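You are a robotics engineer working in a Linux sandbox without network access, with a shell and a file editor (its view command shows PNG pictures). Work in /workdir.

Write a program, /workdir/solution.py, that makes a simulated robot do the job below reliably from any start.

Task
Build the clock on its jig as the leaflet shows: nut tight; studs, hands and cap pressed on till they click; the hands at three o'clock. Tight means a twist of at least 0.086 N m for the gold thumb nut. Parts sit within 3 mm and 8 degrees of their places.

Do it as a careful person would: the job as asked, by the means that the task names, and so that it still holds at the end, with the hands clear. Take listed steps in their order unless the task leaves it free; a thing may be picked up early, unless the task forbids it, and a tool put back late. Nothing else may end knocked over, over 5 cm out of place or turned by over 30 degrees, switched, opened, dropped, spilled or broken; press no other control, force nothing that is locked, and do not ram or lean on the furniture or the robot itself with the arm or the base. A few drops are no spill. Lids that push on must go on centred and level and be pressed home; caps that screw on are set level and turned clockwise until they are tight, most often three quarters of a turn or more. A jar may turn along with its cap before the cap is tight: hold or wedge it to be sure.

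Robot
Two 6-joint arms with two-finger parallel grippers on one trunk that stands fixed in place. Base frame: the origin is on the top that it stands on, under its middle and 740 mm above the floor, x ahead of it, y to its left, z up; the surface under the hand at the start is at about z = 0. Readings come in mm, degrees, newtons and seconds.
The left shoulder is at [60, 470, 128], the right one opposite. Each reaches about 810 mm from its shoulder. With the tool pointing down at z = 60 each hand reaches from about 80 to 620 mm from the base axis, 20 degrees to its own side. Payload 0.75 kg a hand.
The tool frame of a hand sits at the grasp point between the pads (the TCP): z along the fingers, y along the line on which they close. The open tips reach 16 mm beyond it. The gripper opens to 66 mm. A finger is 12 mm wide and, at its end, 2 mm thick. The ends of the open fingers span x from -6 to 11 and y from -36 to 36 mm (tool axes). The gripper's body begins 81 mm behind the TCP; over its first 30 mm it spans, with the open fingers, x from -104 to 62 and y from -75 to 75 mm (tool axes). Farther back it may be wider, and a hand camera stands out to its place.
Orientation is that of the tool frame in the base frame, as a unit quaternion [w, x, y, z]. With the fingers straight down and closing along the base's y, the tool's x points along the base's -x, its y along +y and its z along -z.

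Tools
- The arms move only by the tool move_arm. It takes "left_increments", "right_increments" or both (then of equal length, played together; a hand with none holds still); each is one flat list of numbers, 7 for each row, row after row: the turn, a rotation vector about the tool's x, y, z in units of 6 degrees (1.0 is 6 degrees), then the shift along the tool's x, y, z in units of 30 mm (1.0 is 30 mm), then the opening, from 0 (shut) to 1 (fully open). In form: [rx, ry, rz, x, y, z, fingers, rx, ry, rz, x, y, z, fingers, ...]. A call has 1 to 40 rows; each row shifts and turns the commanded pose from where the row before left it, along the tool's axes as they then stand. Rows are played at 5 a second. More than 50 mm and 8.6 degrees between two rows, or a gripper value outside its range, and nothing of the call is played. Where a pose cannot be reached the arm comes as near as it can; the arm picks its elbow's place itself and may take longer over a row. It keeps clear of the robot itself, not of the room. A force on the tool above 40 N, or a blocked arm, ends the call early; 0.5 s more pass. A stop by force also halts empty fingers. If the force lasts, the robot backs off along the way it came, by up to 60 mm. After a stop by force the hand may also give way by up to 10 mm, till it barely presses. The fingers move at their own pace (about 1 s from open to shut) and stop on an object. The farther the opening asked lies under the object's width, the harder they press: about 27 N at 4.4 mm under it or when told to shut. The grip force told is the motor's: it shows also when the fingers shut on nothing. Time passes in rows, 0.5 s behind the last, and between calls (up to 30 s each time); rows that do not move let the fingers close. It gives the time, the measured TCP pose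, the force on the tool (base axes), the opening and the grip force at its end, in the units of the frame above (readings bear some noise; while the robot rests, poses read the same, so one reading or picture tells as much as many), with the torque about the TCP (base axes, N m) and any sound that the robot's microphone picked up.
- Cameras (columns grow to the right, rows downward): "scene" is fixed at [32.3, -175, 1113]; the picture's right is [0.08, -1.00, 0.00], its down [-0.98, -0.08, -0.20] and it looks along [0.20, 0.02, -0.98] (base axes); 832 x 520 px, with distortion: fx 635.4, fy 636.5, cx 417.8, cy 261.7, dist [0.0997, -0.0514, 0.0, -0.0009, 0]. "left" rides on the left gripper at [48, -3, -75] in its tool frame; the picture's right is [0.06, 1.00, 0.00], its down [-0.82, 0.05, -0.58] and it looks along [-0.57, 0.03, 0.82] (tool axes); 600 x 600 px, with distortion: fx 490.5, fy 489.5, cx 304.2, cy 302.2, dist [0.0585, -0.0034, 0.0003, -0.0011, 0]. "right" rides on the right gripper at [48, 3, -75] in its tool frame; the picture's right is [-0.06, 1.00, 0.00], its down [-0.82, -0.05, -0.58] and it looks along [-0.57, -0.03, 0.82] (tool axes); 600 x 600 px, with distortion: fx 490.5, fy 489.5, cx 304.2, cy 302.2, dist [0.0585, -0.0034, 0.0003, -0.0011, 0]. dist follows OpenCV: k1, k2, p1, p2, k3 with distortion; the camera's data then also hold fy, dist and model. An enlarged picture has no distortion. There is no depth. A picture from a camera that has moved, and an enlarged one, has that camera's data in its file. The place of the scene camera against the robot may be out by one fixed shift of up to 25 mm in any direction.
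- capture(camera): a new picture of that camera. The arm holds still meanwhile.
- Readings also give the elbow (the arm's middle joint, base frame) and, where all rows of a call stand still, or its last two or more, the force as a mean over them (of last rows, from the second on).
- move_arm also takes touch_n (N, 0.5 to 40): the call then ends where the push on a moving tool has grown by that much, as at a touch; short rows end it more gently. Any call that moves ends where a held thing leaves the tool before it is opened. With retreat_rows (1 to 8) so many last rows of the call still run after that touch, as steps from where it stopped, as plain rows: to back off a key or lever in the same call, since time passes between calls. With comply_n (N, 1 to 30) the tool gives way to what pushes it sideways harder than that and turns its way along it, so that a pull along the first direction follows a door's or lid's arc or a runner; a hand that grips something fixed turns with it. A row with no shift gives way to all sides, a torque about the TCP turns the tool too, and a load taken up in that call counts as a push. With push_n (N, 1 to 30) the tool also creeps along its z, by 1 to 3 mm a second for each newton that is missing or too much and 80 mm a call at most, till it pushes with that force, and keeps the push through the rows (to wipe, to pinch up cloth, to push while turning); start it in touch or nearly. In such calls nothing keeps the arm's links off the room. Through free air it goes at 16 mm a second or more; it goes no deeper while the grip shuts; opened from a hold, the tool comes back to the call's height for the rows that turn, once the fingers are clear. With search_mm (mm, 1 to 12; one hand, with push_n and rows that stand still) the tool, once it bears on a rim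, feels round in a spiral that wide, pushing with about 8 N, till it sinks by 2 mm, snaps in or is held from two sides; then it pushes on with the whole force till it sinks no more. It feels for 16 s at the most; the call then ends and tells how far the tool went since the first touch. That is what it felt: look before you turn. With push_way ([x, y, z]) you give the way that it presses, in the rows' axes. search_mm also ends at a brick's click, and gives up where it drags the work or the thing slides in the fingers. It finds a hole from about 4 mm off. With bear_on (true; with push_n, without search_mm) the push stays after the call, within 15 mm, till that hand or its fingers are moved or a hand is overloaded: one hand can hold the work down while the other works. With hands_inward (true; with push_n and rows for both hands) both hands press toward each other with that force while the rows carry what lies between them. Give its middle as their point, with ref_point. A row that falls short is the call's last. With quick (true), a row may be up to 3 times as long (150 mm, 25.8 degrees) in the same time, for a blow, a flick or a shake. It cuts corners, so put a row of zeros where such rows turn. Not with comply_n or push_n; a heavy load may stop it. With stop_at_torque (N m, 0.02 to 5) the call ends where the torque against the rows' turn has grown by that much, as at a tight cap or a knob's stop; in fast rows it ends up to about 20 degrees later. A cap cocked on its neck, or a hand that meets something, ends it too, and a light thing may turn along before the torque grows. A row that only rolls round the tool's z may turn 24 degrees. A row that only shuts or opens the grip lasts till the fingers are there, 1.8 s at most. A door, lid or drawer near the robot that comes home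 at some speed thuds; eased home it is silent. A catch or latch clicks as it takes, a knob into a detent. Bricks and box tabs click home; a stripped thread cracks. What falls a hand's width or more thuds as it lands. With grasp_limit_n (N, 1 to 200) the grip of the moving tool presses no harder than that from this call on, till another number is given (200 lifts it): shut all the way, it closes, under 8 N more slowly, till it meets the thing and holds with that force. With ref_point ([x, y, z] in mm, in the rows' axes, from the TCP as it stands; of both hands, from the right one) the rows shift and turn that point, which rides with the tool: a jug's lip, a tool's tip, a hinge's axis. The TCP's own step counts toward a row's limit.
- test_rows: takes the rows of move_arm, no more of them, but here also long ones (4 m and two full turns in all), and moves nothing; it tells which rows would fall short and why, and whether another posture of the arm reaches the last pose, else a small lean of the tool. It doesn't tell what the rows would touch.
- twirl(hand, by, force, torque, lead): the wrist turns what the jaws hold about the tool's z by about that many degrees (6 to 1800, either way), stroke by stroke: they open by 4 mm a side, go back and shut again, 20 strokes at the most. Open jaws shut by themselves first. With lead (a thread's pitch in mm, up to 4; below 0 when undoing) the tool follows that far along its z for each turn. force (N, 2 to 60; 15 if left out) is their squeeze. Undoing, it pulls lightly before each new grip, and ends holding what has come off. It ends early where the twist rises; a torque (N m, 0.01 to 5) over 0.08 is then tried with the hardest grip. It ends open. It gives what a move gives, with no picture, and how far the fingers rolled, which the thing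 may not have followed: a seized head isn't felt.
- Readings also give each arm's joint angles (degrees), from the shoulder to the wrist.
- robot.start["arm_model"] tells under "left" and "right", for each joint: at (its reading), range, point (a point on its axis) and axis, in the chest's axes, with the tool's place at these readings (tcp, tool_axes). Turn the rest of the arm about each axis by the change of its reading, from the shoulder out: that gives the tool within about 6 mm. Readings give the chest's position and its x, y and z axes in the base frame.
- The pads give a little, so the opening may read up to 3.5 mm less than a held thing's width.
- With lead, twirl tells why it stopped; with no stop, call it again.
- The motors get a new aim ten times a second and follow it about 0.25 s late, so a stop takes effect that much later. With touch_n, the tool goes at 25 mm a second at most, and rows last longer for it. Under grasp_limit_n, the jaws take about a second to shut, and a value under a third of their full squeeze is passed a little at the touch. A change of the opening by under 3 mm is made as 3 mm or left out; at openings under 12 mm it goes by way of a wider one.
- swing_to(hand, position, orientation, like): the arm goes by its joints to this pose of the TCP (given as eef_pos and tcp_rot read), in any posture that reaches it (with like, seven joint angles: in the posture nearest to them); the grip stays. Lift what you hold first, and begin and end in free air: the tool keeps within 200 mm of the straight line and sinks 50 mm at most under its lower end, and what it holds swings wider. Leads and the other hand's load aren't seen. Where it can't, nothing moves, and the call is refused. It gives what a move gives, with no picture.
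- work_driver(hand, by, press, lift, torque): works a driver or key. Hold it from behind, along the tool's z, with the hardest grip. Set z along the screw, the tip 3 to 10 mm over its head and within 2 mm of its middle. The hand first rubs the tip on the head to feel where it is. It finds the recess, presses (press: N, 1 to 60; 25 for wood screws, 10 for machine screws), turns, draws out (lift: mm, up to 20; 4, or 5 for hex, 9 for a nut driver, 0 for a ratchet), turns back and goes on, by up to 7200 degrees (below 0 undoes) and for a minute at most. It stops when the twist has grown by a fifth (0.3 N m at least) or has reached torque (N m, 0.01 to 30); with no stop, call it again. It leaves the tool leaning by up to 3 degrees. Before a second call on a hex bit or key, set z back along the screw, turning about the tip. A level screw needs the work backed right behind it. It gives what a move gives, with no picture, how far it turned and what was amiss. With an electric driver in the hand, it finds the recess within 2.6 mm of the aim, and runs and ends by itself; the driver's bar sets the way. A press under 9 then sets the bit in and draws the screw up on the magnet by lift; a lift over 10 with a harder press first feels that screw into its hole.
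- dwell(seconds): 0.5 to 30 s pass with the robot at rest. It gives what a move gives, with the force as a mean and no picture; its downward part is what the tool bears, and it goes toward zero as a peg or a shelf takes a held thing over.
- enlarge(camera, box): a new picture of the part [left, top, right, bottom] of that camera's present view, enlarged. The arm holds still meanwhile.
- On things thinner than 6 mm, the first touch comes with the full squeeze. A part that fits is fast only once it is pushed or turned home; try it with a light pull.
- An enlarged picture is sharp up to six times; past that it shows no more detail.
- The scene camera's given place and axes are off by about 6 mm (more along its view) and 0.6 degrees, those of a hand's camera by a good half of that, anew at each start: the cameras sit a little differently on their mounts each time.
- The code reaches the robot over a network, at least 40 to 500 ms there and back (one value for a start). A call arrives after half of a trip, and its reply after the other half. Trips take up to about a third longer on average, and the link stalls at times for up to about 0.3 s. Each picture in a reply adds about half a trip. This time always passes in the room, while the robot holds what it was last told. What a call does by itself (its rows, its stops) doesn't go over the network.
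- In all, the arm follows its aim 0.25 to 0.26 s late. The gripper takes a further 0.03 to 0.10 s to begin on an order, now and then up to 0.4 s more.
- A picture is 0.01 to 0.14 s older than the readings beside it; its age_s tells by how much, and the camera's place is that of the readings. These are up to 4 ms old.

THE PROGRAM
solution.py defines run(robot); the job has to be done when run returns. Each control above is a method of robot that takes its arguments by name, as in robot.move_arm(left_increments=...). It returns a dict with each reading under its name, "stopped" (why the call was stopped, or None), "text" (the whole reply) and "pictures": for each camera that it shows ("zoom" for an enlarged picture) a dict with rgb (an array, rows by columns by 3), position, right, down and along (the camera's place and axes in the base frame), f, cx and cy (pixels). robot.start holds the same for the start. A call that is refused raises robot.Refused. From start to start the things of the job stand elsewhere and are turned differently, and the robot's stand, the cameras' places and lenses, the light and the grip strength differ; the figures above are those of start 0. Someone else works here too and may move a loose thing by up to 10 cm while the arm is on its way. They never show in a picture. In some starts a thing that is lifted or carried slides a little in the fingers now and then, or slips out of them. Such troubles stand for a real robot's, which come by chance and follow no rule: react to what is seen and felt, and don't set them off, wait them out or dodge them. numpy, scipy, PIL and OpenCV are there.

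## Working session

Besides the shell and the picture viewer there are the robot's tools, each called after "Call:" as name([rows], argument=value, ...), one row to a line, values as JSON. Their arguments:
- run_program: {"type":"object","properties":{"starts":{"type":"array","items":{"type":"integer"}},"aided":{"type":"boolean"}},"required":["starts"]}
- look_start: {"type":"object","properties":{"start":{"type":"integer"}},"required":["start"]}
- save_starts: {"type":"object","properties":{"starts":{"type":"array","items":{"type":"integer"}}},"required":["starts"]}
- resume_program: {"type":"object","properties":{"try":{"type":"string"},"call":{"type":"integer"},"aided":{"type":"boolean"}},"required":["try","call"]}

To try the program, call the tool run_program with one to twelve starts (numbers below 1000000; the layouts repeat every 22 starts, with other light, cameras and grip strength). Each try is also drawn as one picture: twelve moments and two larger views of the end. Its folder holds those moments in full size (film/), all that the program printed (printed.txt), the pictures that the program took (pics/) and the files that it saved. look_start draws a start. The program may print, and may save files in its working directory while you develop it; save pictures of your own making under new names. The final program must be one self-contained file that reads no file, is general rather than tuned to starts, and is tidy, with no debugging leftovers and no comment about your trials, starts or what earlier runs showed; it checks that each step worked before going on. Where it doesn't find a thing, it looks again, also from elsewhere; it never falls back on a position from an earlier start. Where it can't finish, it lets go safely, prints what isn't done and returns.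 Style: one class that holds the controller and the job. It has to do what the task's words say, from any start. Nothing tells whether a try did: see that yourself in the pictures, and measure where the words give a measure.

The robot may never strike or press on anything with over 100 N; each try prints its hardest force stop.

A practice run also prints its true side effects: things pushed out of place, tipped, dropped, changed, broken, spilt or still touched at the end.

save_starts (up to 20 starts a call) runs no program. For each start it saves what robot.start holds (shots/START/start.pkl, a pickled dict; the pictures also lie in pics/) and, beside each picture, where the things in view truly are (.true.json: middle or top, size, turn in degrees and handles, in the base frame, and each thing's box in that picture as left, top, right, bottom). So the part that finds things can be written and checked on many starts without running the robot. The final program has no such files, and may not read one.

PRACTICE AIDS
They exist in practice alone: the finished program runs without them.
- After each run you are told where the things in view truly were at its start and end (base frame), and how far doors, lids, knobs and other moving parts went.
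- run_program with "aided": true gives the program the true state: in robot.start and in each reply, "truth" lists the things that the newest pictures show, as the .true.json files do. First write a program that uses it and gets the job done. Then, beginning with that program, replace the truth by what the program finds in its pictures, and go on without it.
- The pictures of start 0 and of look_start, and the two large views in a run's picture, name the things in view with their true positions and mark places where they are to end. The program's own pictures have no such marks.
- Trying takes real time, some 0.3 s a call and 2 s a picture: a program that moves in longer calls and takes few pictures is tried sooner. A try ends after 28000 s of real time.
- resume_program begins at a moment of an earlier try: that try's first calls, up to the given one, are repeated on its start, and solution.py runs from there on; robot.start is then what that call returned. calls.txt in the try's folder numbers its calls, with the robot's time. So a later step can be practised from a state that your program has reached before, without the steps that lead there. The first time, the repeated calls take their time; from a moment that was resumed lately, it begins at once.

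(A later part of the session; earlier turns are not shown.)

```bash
            return (self.ease(arm, *(raised(T, 14) for T in tools), raised(take, 50), raised(tools[3], 45))
                    + 4 * (15 <= side % 60 <= 45))

        best = max(itertools.product((self.right, self.left), range(0, 360, 5), (90, -90)), key=merit)
        say('plan', best[0].name, best[1:], merit(best))
        return best

    def take_dial(self, arm, side, roll):
        """Takes the dial by its rim; the shutting fingers tip it up on its stand."""
        def grip(out, up):
            dial = self.where("dial") @ shift(*rz(side) @ (out, 0, up)) @ self.tipped(side, 16, 25)
            return dial @ self.rim_grip(side, roll)

        self.travel(arm, grip(40, 45), opening=OPEN)
        for out, up in ((35, 12), (28, -4)):
            if not self.observe(self.look(arm), "dial"):
                raise Mishap("it is not where it was")
            self.move(arm, grip(out, up), 7)
        self.move(arm, grip(0, -4), 6)
        self.move(arm, grip(0, 0), 1, opening=0, learn=0)
        self.grasp(arm, self.tool(arm) @ inv(self.rim_grip(side, roll)), DIAL_H, dial_shape, [], True)
        self.move(arm, raised(self.tool(arm), 55), 8)
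        self.see_dial(arm)
        self.bring(arm, pose(self.carried(arm)[:3, :3], (*self.carried(arm)[:2, 3], 112)) @ self.tipped(side, -10, 0), 10)

    def see_dial(self, arm):
        """Finds how the held dial lies in the fingers."""
        self.believe("dial", self.carried(arm), 3, 3, 3, 3, 3, 3)
        if not self.closer("dial"):
            self.doubt("dial", 15, 15, 0, 0, 0, 8)
            self.closer("dial")
        say('  dial in hand', gap(inv(self.tool(arm)) @ self.where("dial"), arm.load.pose))
        arm.load.pose = inv(self.tool(arm)) @ self.where("dial")

    def thread_dial(self, arm, side):
        """Lowers the dial over the shaft as far as the hand can go, with its notch above the pin."""
        def over(height, angle):
            middle = self.where("movement")[:2, 3] + (rz(137 * tries) @ (1.5 * np.sqrt(max(tries - 1, 0)), 0, 0))[:2]
            return pose(self.where("jig")[:3, :3], (*middle, height)) @ self.tipped(side, angle, 0)

        def sinks_to(height, angle):
            self.bring(arm, over(height, angle), 3, learn=0.5 * (height > 80))
            self.see_dial(arm)
            return self.carried(arm)[2, 3] < height + 6

        for tries in range(8):
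            self.bring(arm, over(108, 5), 6 if tries else 20)
            self.see_dial(arm)
            if all(sinks_to(*stage) for stage in ((97, 5), (91, 5), (82, 5), (74, 5), (67, 6), (63, 6.3), (60, 6.7))):
                break
        for _ in range(2):
            if (abs(gap(self.carried(arm), over(59, 6.7)))[[2, 5]] > (3, 0.4)).any():
                sinks_to(59.5, 6.7)

    def dial_is_home(self):
        if not self.closer("dial"):
            raise Mishap("it is not on the jig")
        off = gap(self.where("dial"), raised(self.where("jig"), DIAL_Z))
        say('DIAL', off)
        if norm(off[:2]) > 8:
            raise Mishap("it is not on the shaft")
        return tilt_of(self.where("dial")) < 1.5 and abs(off[5]) < 2

    def turn_dial(self, arm, beyond):
        """Turns the notch onto the pin, with a corner of the shut fingers set into a stud's hole."""
        def corner(option, height, angle=0):
            hour, yaw, lean = option
            return tool_at(apply(self.where("dial") @ pose(rz(angle)), hole_place(hour) + (0, 0, height)), yaw, lean) @ shift(x=-5)

        best = max(itertools.product((3, 6, 9), range(-180, 180, 30), [-40]),
                   key=lambda option: self.ease(arm, corner(option, 0)) - abs(wrap(option[1] + 30 * option[0] - 180)) / 40)
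        say('plan turn', best)
        self.travel(arm, corner(best, 25), opening=0)
        for height in (10, 3, -4.5):
            self.see_work(arm, "dial")
            self.move(arm, corner(best, height), 3, learn=0.5 * (height > 0))
        angle = wrap(yaw_of(self.where("jig")) - yaw_of(self.where("dial")))
        self.move(arm, corner(best, -6, angle + np.sign(angle) * beyond), 0.7, learn=0)
        self.release(arm, 0)
        self.move(arm, raised(self.tool(arm), 20), 5, learn=0)

    def lay_dial(self):
        self.busy = "dial"
        if norm(self.where("dial")[:2, 3] - self.nest()[:2, 3]) > 8:
            arm, side, roll = self.plan_dial()
            if arm is self.left:
                self.travel(self.right, tool_at((330, -430, 170), 10))
            self.take_dial(arm, side, roll)
            self.thread_dial(arm, side)
            self.release(arm, 12)
            for opening in (22, 38, OPEN):
                self.fingers(arm, opening)
            self.move(arm, shift(*rz(side) @ (45, 0, 0)) @ self.tool(arm), 7)
            self.park(arm)
        for beyond in (1.5, 2.5, 1, 3.5, None):
            self.believe("dial", raised(self.where("jig"), DIAL_Z), 2, 2, 3, 3, 3, 4)
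            if self.dial_is_home():
                return
            if beyond:
                self.turn_dial(self.right, beyond)
                self.park(self.right)
        raise Mishap("its notch is not on the pin")

    # ------------------------------------------------------------------------------- small parts

    def place_of(self, part):
        return self.where(part.on) @ part.pose

    def ground(self, point):
        """The big thing that is nearest to a point, and the height of what lies under the point."""
        flat = np.array([(point[0], point[1], 0)])
        dial = self.where("dial")[:3, 3]
        things = (("dial", from_post(flat, dial, DIAL_R, 1)[0], dial[2] + DIAL_H),
                  ("mat", from_block(flat, self.where("mat"), 145, 100, 1)[0], MAT_Z),
                  ("jig", from_block(flat, self.where("jig"), 95, 95, 1)[0], JIG_Z))
        name, distance, height = min(things, key=lambda thing: max(thing[1], 0))
        return name, height * (distance <= 0)

    def sights(self, point):
        """Pictures in which to seek a part that was last at a point, each with the place that it shows."""
        places = [point] + sorted((np.array([x, y, 0]) for x in (170, 390) for y in (-450, -230, -10)), key=lambda at: norm(at - point))
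        for place in places:
            yield self.overlook((*place[:2], MAT_Z), 135), place
        for place, yaw in itertools.product(places[:3], (0, 110)):
            lookout = backed(tool_at((*place[:2], MAT_Z), yaw), 160)
            if self.ease(self.right, lookout) > 0:
                self.travel(self.right, lookout, opening=OPEN)
                yield self.see_work(self.right, self.ground(place)[0]), place

    def find_part(self, part):
        """Seeks a part that was moved or dropped."""
        kind, shape = KINDS[part.name], part_shape(part.name)
        for view, place in self.sights(part.last_seen):
            to_camera, eye = inv(view.camera), view.camera[:3, 3]
            for other in self.parts:
                for hull in part_hulls(other.name) if other.on else ():
                    hide(view, apply(to_camera @ self.place_of(other), hull), 2)
            fits = scan(view, shape, MAT_Z, place[:2] - 125, place[:2] + 125, range(0, 360, 6) if kind.blade else [0], 0.8, 8)
            for fit in fits:
                at = fit.pose[:3, 3]
                for _ in range(2):
                    base, height = self.ground(at)
                    at = eye + (at - eye) * (height - eye[2]) / (at[2] - eye[2])
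                say('  candidate', at.round(), 'm%.2f s%.2f' % (fit.match, fit.score))
                if fit.match > 0.7 and all(norm(at - tried) > 6 for tried in part.tried):
                    part.tried.append(at)
                    part.on, part.pose, part.doubt = base, inv(self.where(base)) @ pose(fit.pose[:3, :3], at), 4
                    return
        raise Unfinished("the %s was not found" % part.name)

    def finger_room(self, T, part):
        """How far the opened fingers stay from what lies around a part."""
        width = 2 * KINDS[part.name].radius + 14
        at = np.vstack([apply(T, finger_corners(width, side, (0, 10, 20, 40, 62))) for side in (1, -1)])
        dial = self.where("dial")[:3, 3]
        distances = [from_post(at, apply(self.where("mat"), peg), 10, 30) for peg in PEGS if part.doubt > 1]
        if part.on != "dial":
            distances.append(from_post(at, dial, DIAL_R, dial[2] + DIAL_H))
        for other in self.parts:
            if other.on and other is not part:
                kind, place = KINDS[other.name], self.place_of(other)
                distances.append(from_post(at, place[:3, 3], kind.radius, place[2, 3] + kind.height))
        return np.min(distances)

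    def plan_part(self, part, base, home):
        """The lean of the hand, and its yaws at the part and at its home."""
        arm, kind, here, there = self.right, KINDS[part.name], self.place_of(part), self.where(base) @ home
        yaws = heading(here[:3, 3] - shoulder(arm.side)) + np.arange(-180, 180, 15)
        inward = heading(self.where(base)[:3, 3] - there[:3, 3]) if kind.peg else 50

        def taking(yaw):
            T = tool_at(apply(here, (0, 0, kind.grip)), yaw, lean)
            return min(self.ease(arm, T, backed(T, 40)), 5 * self.finger_room(T, part)) - abs(wrap(yaw - 20)) / 40

        def putting(yaw):
            T = tool_at(apply(there, (0, 0, kind.grip)), yaw, lean)
            return self.ease(arm, T, raised(T, 40)) - abs(wrap(yaw - 50)) / 40 - max(abs(wrap(yaw - inward)) - 80, 0) / 10 * bool(kind.peg)

        options = []
        for lean in (0, 10, 20, 30, -15, -30):
            if kind.blade:
                pairs = [(yaw_of(here) + end + angle, yaw_of(there) + end + angle) for end in (0, 180) for angle in range(-45, 46, 15)]
            else:
                pairs = [(max(yaws, key=taking), max(yaws, key=putting))]
            options += [(min(taking(a), putting(b)) - abs(lean) / 2, lean, a, b) for a, b in pairs]
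            if max(options)[0] > 9:
                break
        say('plan', part.name, np.round(max(options), 1))
        return max(options)[1:]

    def take(self, arm, part, yaw, lean):
        kind, shape = KINDS[part.name], part_shape(part.name)

        def grip(distance):
            tips = apply(self.place_of(part), (0, 0, kind.grip))
            return backed(tool_at((*tips[:2], max(tips[2], self.ground(tips)[1])), yaw, lean), distance)

        self.travel(arm, grip(32), opening=OPEN)
        for distance, pace, doubt in ((14, 6, part.doubt), (5, 3, 1)):
            fit = fit_pose(self.see_work(arm, part.on), shape, self.place_of(part), spread(doubt, doubt, 0, 0, 0, 3 * bool(kind.blade)))
            say('  part m%.2f' % fit.match, fit.step.round(1))
            if fit.match < 0.5:
                part.on = None
                raise Mishap("it is not where it was")
            part.pose = inv(self.where(part.on)) @ fit.pose
            self.move(arm, grip(distance), pace, opening=2 * kind.radius + 14)
        for _ in range(3):
            self.move(arm, grip(0), 3)
            if norm((tips_of(self.tool(arm)) - tips_of(grip(0))) * (1, 1, 1.3)) < 1.3:
                break
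        self.grasp(arm, self.place_of(part), 2 * kind.radius, shape, part_hulls(part.name), bool(kind.blade))
        say('  grip', arm.load.pose[:3, 3])
        arm.load.pose[1, 3] = 0
        part.on, part.tried = None, []
        self.move(arm, raised(self.tool(arm), 22), 6, learn=0)
        self.look(arm)

    def put(self, arm, part, base, home):
        kind = KINDS[part.name]

        def aim(height):
            place = self.where(base) @ home
            return pose(rz(yaw_of(place) if kind.blade else arm.load.yaw), apply(place, (0, 0, height)))

        self.travel(arm, aim(kind.entry + 16) @ inv(arm.load.pose))
        self.see_work(arm, base)
        self.sounds.clear()
        self.lower(arm, base, aim, kind.entry, kind.free, 4.5 if kind.bore > 4 else 3)
        if kind.clicks and not kind.blade:
            self.press(arm, (11, 16))
        self.release(arm, 2 * kind.radius + 12)
        part.on, part.pose, part.placed = base, home, True

    def inspect(self, arm, part):
        """Draws the hand up from a part that is in place, and gives how far the part is from its home."""
        kind = KINDS[part.name]
        self.move(arm, raised(self.tool(arm), 18), 6, opening=2 * kind.radius + 16, learn=0)
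        fit = fit_pose(self.see_work(arm, part.on), part_shape(part.name), self.place_of(part),
                       spread(0.2, 0.2, 2, 0, 0, 6 * bool(kind.blade)))
        say('LEFT', part.name, self.sounds, 'm%.2f' % fit.match, fit.step.round(1))
        if fit.match < 0.35 and not self.clicked():
            part.on, part.placed = None, False
            raise Mishap("it did not stay in its place")
        return fit.step

    def regrip(self, arm, part, height, yaw):
        """Shuts the upright fingers on a part that is in place, at a height above its home."""
        for above in (9, 3, 0):
            self.move(arm, tool_at(apply(self.place_of(part), (0, 0, height + above)), yaw), 3 + above / 3)
        self.fingers(arm, 0)

    def set_hand(self, arm, part, within):
        """Turns a clock hand by its hub till it points as it should."""
        for _ in range(4):
            off = self.inspect(arm, part)
            if abs(off[5]) < within:
                return
            yaw, height = camera_yaw(self.tool(arm)), KINDS[part.name].grip + 1.5
            self.regrip(arm, part, height, yaw)
            self.play(arm, [self.angles(arm) + (0, 0, 0, 0, 0, arm.side * off[5])], learn=0)
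            self.release(arm, 2 * KINDS[part.name].radius + 12)
        raise Mishap("it doesn't point as it should")

    def press_home(self, arm, part):
        """Presses on the top of a part with the finger tips."""
        kind = KINDS[part.name]
        top = tool_at(apply(self.place_of(part), (0, 0, kind.height + 1)), camera_yaw(self.tool(arm)))
        self.move(arm, raised(top, 16), 6)
        self.fingers(arm, 8 if kind.bore else 0)
        for height in (8, 3, -1):
            self.move(arm, raised(top, height), 3, learn=0.5 * (height > 0))
        self.press(arm, (14, 19, 24, 29, 34))
        self.move(arm, raised(top, 3), 4, learn=0)
        say('PRESSED', self.sounds)
        if not self.clicked():
            raise Mishap("it did not click")

    def tighten(self, arm, nut):
        """Turns the nut clockwise, stroke by stroke, till its twist holds the wrist back."""
        def height():
            return max(7 - 0.75 * nut.turned / 360, 3)

        def roll(yaws):
            path = [self.angles(arm)]
            for angle in yaws:
                path.append(self.angles_for(arm, tool_at(apply(self.place_of(nut), (0, 0, height())), angle), path[-1]))
            self.play(arm, path[1:], learn=0)
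            return (path[-1] - self.angles(arm))[5]

        middle = self.angles(arm)[0]
        yaw, most, twist, proof = middle - self.angles(arm)[5], max(nut.turned, 2200) + 900, 0, 0
        self.regrip(arm, nut, height(), yaw)
        while proof < 2 * TIGHT:
            if yaw < middle - 160 or nut.turned > most:
                self.release(arm, 40)
                if nut.turned > most:
                    raise Mishap("it doesn't get tight")
                roll(np.linspace(yaw, middle + 165, 41)[1:])
                yaw = middle + 165
                self.see_work(arm, "dial")
                self.settle(arm, tool_at(apply(self.place_of(nut), (0, 0, height())), yaw), 1.2, 2)
                self.fingers(arm, 0)
            step = min(10 if twist > 0.07 else 40, yaw - middle + 165)
            behind = roll(np.linspace(yaw, yaw - step, 6)[1:])
            yaw, nut.turned = yaw - step, nut.turned + step
            felt = -self.reading(arm)[:3, 2] @ self.reply[arm.name + "_moment"]
            twist = (WRIST_STIFFNESS * behind + felt) / 2
            proof = max(proof + twist - 1.4 * TIGHT, 0)
            say('      nut %.0f lag %.3f felt %.3f proof %.2f' % (nut.turned, WRIST_STIFFNESS * behind, felt, proof))
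        self.release(arm, 36)
        if self.inspect(arm, nut)[2] > 2.5:
            raise Mishap("it is not down on its washer")

    def fit_part(self, part, base, home):
        """Takes a part from wherever it is to its home and makes it fast."""
        arm, kind = self.right, KINDS[part.name]
        try:
            if part.placed:
                self.travel(arm, tool_at(apply(self.place_of(part), (0, 0, kind.height + 4)), 45), opening=2 * kind.radius + 16)
            else:
                if not arm.load:
                    if not part.on:
                        self.find_part(part)
                    lean, take_yaw, put_yaw = self.plan_part(part, base, home)
                    self.take(arm, part, take_yaw, lean)
                    arm.load.yaw = yaw_of(tool_at((0, 0, 0), put_yaw, lean) @ arm.load.pose)
                self.put(arm, part, base, home)
            if kind.blade:
                self.set_hand(arm, part, 2.5)
            else:
                self.inspect(arm, part)
            if part.name == "nut":
                self.tighten(arm, part)
            if kind.clicks and not self.clicked():
                self.press_home(arm, part)
                if kind.blade:
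                    self.set_hand(arm, part, 4)
        finally:
            part.last_seen = tips_of(self.tool(arm))

    # ------------------------------------------------------------------------------------- steps

    def steps(self):
        """The leaflet's steps, each as its name, a method and its arguments."""
        def fitting(name, base, home):
            spare = [part for part in self.parts if part.name == name and not part.placed]
            return name, self.fit_part, max(spare, key=lambda part: part.pose[0, 3]), base, home

        yield "survey", self.survey
        yield "movement", self.seat_movement
        yield fitting("rubber washer", "movement", shift(z=CASE_H))
        yield "dial", self.lay_dial
        yield fitting("steel washer", "dial", shift(z=DIAL_H))
        yield fitting("nut", "dial", shift(z=DIAL_H + 1.6))
        for hour in (0, 3, 6, 9, 1, 2, 4, 5, 7, 8, 10, 11):
            yield fitting("pearl stud" if hour % 3 else "gold stud", "dial", pose(position=hole_place(hour)))
        yield fitting("hour hand", "dial", pose(rz(-90), (0, 0, DIAL_H + 13)))
        yield fitting("minute hand", "dial", shift(z=DIAL_H + 21.5))
        yield fitting("cap", "dial", shift(z=DIAL_H + 30.5))

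    def attempt(self, name, step, *arguments):
        """Does a step; after a mishap it looks at the bench anew and goes on from how things then are."""
        for _ in range(6):
            try:
                step(*arguments)
                self.built.append(name)
                return
            except Mishap as trouble:
                print("%s: %s" % (name, trouble))
                say('MISHAP', name, trouble)
                mark(self, 'mishap')
            finally:
                self.busy = None
            self.take_stock()
        raise Unfinished("the %s could not be fitted" % name)

    def let_go(self, arm):
        """Sets down on the mat what the hand still holds."""
        if arm.load:
            place = pose(rz(yaw_of(self.carried(arm))), apply(self.where("mat"), (70, 0, MAT_Z)))
            self.travel(arm, raised(place, 25) @ inv(arm.load.pose))
            self.bring(arm, place, 3, learn=0)
            self.release(arm, min(self.width(arm) + 14, OPEN))

    def build(self):
        try:
            for number, step in enumerate(self.steps()):
                self.attempt(*step)
                mark(self, str(len(self.built)))
        except (Unfinished, self.robot.Refused) as trouble:
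            left = ", ".join(name for name, count in LEAFLET if self.built.count(name) < count)
            print("Stopped: %s. Not done: %s." % (trouble, left))
            mark(self, 'fail')
        for arm in (self.left, self.right) if self.stand is not None else ():
            for last_step in (self.let_go, self.park):
                try:
                    last_step(arm)
                except (Unfinished, Mishap, self.robot.Refused) as trouble:
                    print("The %s hand: %s" % (arm.name, trouble))


def run(robot):
    ClockBuilder(robot).build()
E
cat > e.py <<'E'
from ed import *
sub('a','PLAY = np','GIVE = np.array([0.0115, 0.0115, 0.0115, 0.02, 0.02, 0])    # degrees that a joint gives for each N and mm of lever per degree\nPLAY = np')
sub('a','def tips_of(','''def camera_yaw(T):
    return heading(T[:2, 1]) - 90


def tips_of(''')
sub('b','BLUE = np','NOT_BLUE = np.array([-0.9, 0.0, 1.0])\nBLUE = np')
sub('b',"NEST_Z = 26.0           # floor of the jig's nest\n","JIG_Z = 8.0\nNEST_Z = 26.0           # floor of the jig's nest\nNEST_WALL = 7.0\n")
fn('b','kind','''
def kind(radius, side, height, colour, grip, entry, free=2.2, clicks=True, bore=0.0, blade=(), peg=0.0):
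    """A small round part.  Its frame lies in the middle of its underside (a stud's peg is below that), side is
    the height of its upright wall, and a blade is given by (length, half width) along x.  The finger tips hold it at
    the height grip.  It meets its shaft or hole at the height entry above its home, and may be let go below free."""
    return SimpleNamespace(**locals())
''')
sub('b','45, bore','45, 7, False, bore'); sub('b','35, bore','35, 7, False, bore'); sub('b','29, bore','33.5, 6.2, False, bore')
sub('b','10.0, BLACK, 2.8','10.0, NOT_BLUE, 2.8')
sub('b','''# The places of the kit's mat, from its middle.
POCKETS = [("rubber washer", (30, 72, 20), 0), ("steel washer", (30, 18, 20), 0),''','''LEAFLET = [("movement", 1), ("rubber washer", 1), ("dial", 1), ("steel washer", 1), ("nut", 1), ("gold stud", 4),
           ("pearl stud", 8), ("hour hand", 1), ("minute hand", 1), ("cap", 1)]

# The big things: the heights and turns at which they are sought, and how far they reach from their middles.
THINGS = {"dial": SimpleNamespace(heights=[STAND_Z], yaws=range(0, 360, 5), radius=105),
          "jig": SimpleNamespace(heights=[0], yaws=range(-30, 31, 2), radius=125),
          "mat": SimpleNamespace(heights=[0], yaws=range(-39, 40, 3), radius=170),
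          "movement": SimpleNamespace(heights=[0, 35], yaws=range(0, 90, 6), radius=70)}
LOOKOUTS = [(130, -230), (300, -380), (400, -460)]      # places for the right hand, mirrored for the left one

# The places of the kit's mat, from its middle.
PEGS = [(30, 72, 20), (30, 18, 20)]
POCKETS = [("rubber washer", PEGS[0], 0), ("steel washer", PEGS[1], 0),''')
sub('b','''STUD_POCKETS = [(x, y, MAT_Z) for''','''POCKETS += [("pearl stud", (x, y, MAT_Z), 0) for''')
sub('b','def finger_corners(width, side):','def finger_corners(width, side, backs=(0, 62)):'); sub('b','for back in (0, 62)\n','for back in backs\n')
sub('b','def finger_outline(','''def covered(shape, discs):
    """A shape without what level discs, each given by its centre and radius, hide of it."""
    def rest(eye):
        outline = shape(eye)
        for centre, radius in discs:
            outline = not_behind(outline, eye, centre, radius)
        return outline

    return rest


def finger_outline(''')
sub('c','''    steps, reach = rough_steps(view, shape, locate, prior)
    return max((refine(view, shape, locate, prior, step, reach) for step in steps),''','''    steps, reach = rough_steps(view, shape, locate, prior)
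    return max((refine(view, shape, locate, prior, step, reach) for step in [np.zeros(len(prior))] + steps),''')
sub('c','return [zero], 8','return [], 8'); sub('c','return [zero], 5','return [], 5')
sub('d','''for name in ("jig", "mat", "dial", "movement")}}''','for name in THINGS}}')
sub('d','''        self.parts = []
        self.stand = None
        self.sounds = []
''','''        self.parts = [SimpleNamespace(name=name, on="mat", pose=pose(rz(yaw), place), doubt=1, placed=False, tried=[], turned=0)
                      for name, place, yaw in POCKETS]
        self.stand = None       # the middle of the dial's stand
        self.busy = None        # the big thing that is being handled, which is no obstacle
        self.built = []
        self.sounds = []
''')
sub('d',' busy=None, load',' load'); sub('d','arm.busy','self.busy',2)
sub('d','''        self.reply = getattr(self.robot, control)(**arguments)
        self.sounds += re.findall("snap|click|pop|crack", str(self.reply.get("heard")))
''','''        reply = getattr(self.robot, control)(**arguments)
        self.reply = {**self.reply, **reply}
        self.sounds += re.findall("snap|click|pop|crack", str(reply.get("heard")))
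        return reply
''')
sub('d','self.robot.capture(camera=','self.call("capture", camera=',3); sub('d','self.robot.enlarge(camera=','self.call("enlarge", camera=')
sub('d','''            sag = trail(q, arm.side, 0)
            arm.command = links(q + np.sign(sag) * np.maximum(np.sign(sag) * trail(q, arm.side, -np.sign(sag)), 0), arm.side)[-1]
            arm.adrift = True
''','''            self.halted(arm)
''')
sub('d','''        if arm.load and self.width(arm) < 0.5 * arm.load.width:
            arm.load = None
            raise Mishap("it slipped out of the fingers")
        return not stopped
''','''        self.check_grip(arm)
        return not stopped

    def halted(self, arm):
        """After a stop the arm is held where it is, by a command that is only roughly known."""
        q = self.angles(arm)
        down = np.sign(trail(q, arm.side, 0))
        arm.command, arm.adrift = links(q + down * np.maximum(down * trail(q, arm.side, -down), 0), arm.side)[-1], True

    def check_grip(self, arm):
        if arm.load and self.width(arm) < 0.5 * arm.load.width:
            arm.load = None
            raise Mishap("it slipped out of the fingers")

    def feel(self, arm):
        """Lets the held thing feel round for its hole under a light push."""
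        self.call("move_arm", **{arm.name + "_increments": ([0] * 6 + [arm.opening / OPEN]) * 3},
                  push_n=10, search_mm=4, push_way=(-self.tool(arm)[2, :3]).tolist())
        self.halted(arm)
        self.check_grip(arm)
''')
fn('d','check_load','''
    def check_load(self, arm, view):
        """Finds how the held thing lies in the fingers, and leaves it out of the view."""
        load, view.camera = arm.load, arm.lens
        roll = np.outer(*[np.r_[0, 0, 0, load.pose[:3, 2]]] * 2) * load.turns
        still = fit_pose(view, load.shape, load.pose, spread(0.4, 0.2, 0.15, 0.3, 1, 0.3) + 1.5 ** 2 * roll)
        slid = fit_pose(view, load.shape, load.pose, spread(2, 0.3, 2, 1, 5 if load.turns else 1.5, 1) + 8 ** 2 * roll)
        best = slid if slid.match > max(still.match + 0.2, 0.6) else still
        say('  load m%.2f' % still.match, still.step.round(1), 'm%.2f' % slid.match, slid.step.round(1), 'SLID' * (best is slid))
        if best.match > 0.5:
            load.pose = best.pose
        for hull in load.hulls:
            hide(view, apply(inv(arm.lens) @ load.pose, hull))
        view.camera = view.mount(self.errors)
''')
sub('d','''    def observe(self, view, name, shape, least=0.45):
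        """Fits a thing to a view and learns from the fit where it is and how the camera's carrier errs."""
        def seen(errors):
            return inv(view.mount(errors)) @ self.where(name, errors)
''','''    def observe(self, view, name, least=0.45):
        """Fits a thing to a view and learns from the fit where it is and how the camera's carrier errs."""
        def seen(errors):
            return inv(view.mount(errors)) @ self.where(name, errors)

        def fitted(covariance):
            prior = (rates @ covariance @ rates.T + spread(0.12, 0.12, 0.12, 0.15, 0.15, 0.1)
                     + 0.003 ** 2 * np.outer(*[np.r_[guess[:3, 3], 0, 0, 0]] * 2))
            return align(view, self.shape_of(name), lambda step: nudge(guess, step), prior), prior
''')
sub('d','''        prior = (rates @ self.covariance @ rates.T + spread(0.12, 0.12, 0.12, 0.15, 0.15, 0.1)
                 + 0.003 ** 2 * np.outer(*[np.r_[guess[:3, 3], 0, 0, 0]] * 2))
        fit = align(view, shape, lambda step: nudge(guess, step), prior)
''','''        fit, prior = fitted(self.covariance)
        if view.source != "scene" and (fit.match < 0.6 or fit.surprise > 5):    # the arm may err more than was thought
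            wider = self.covariance.copy()
            wider[np.ix_(*[self.slots[view.source]] * 2)] += spread(*0.3 * ARM_DOUBT)
            second = fitted(wider)
            if second[0].on_edge.sum() > 30 and second[0].match > (0.7 if fit.surprise > 5 else max(0.65, fit.match + 0.2)):
                say('WIDER', fit.match, fit.surprise)
                (fit, prior), self.covariance = second, wider
''')
sub('z','''def _load(self, r, arm, view):
''','''_cl = ClockBuilder.check_load
def check_load(self, arm, view):
    DEV.log[-1][2]['load'] = (DEV.held, arm.load.pose.copy(), arm.lens, self.width(arm)); _cl(self, arm, view)
ClockBuilder.check_load = check_load
_at = ClockBuilder.attempt
def attempt(self, name, *a):
    DEV.held = name; DEV.n = getattr(DEV, 'n', 0) + 1
    if DEV.n > STOP: raise KeyError('stop')
    _at(self, name, *a)
ClockBuilder.attempt = attempt
def _load(self, r, arm, view):
''')
sub('z','''def main(self): self.build()
STATE = None;''','''def main(self):
    if self.built:
        done = len(self.built); saved = [(p, p.placed) for p in self.parts]; steps = self.steps()
        for p in self.parts: p.placed = False
        for _ in range(done): next(steps)
        for p, was in saved: p.placed = was
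        self.steps = lambda: steps; DEV.n = done
        if STOCK: self.take_stock()
    self.build()
STOP = 99; STOCK = False; STATE = None;''')
sub('z',"('robot', 'reply', 'scene')}","('robot', 'reply', 'scene', 'steps')}")
sub('z',"def mark(self, tag):\n","def mark(self, tag):\n    if tag == 'mishap': tag += str(DEV.calls)\n")
E
python3 e.py; python3 - <<'E'
s=open('/workdir/mk.py').read()
s=s.replace("compile(s,","    if 'stop' in o: s+='\\nSTOP = %s\\n'%o['stop']\n    if 'mishap' in o.get('state',''): s+='\\nSTOCK = True\\n'\ncompile(s,")
open('/workdir/mk.py','w').write(s)
import pickle
log,_=pickle.load(open('/workdir/runs/027_start28/log.pkl','rb'))
print([list(l[2]) for l in log if l[0]=='capture'][0],[list(l[2]) for l in log if l[0]=='enlarge'][0])
E
python3 mk.py stop=7; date
```

```text
['stopped', 'text', 'taken', 'truth', 'pictures'] ['stopped', 'text', '4.64 times; it has an f, cx and cy of its own', 'truth', 'pictures', 'seen']
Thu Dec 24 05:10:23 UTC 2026
```

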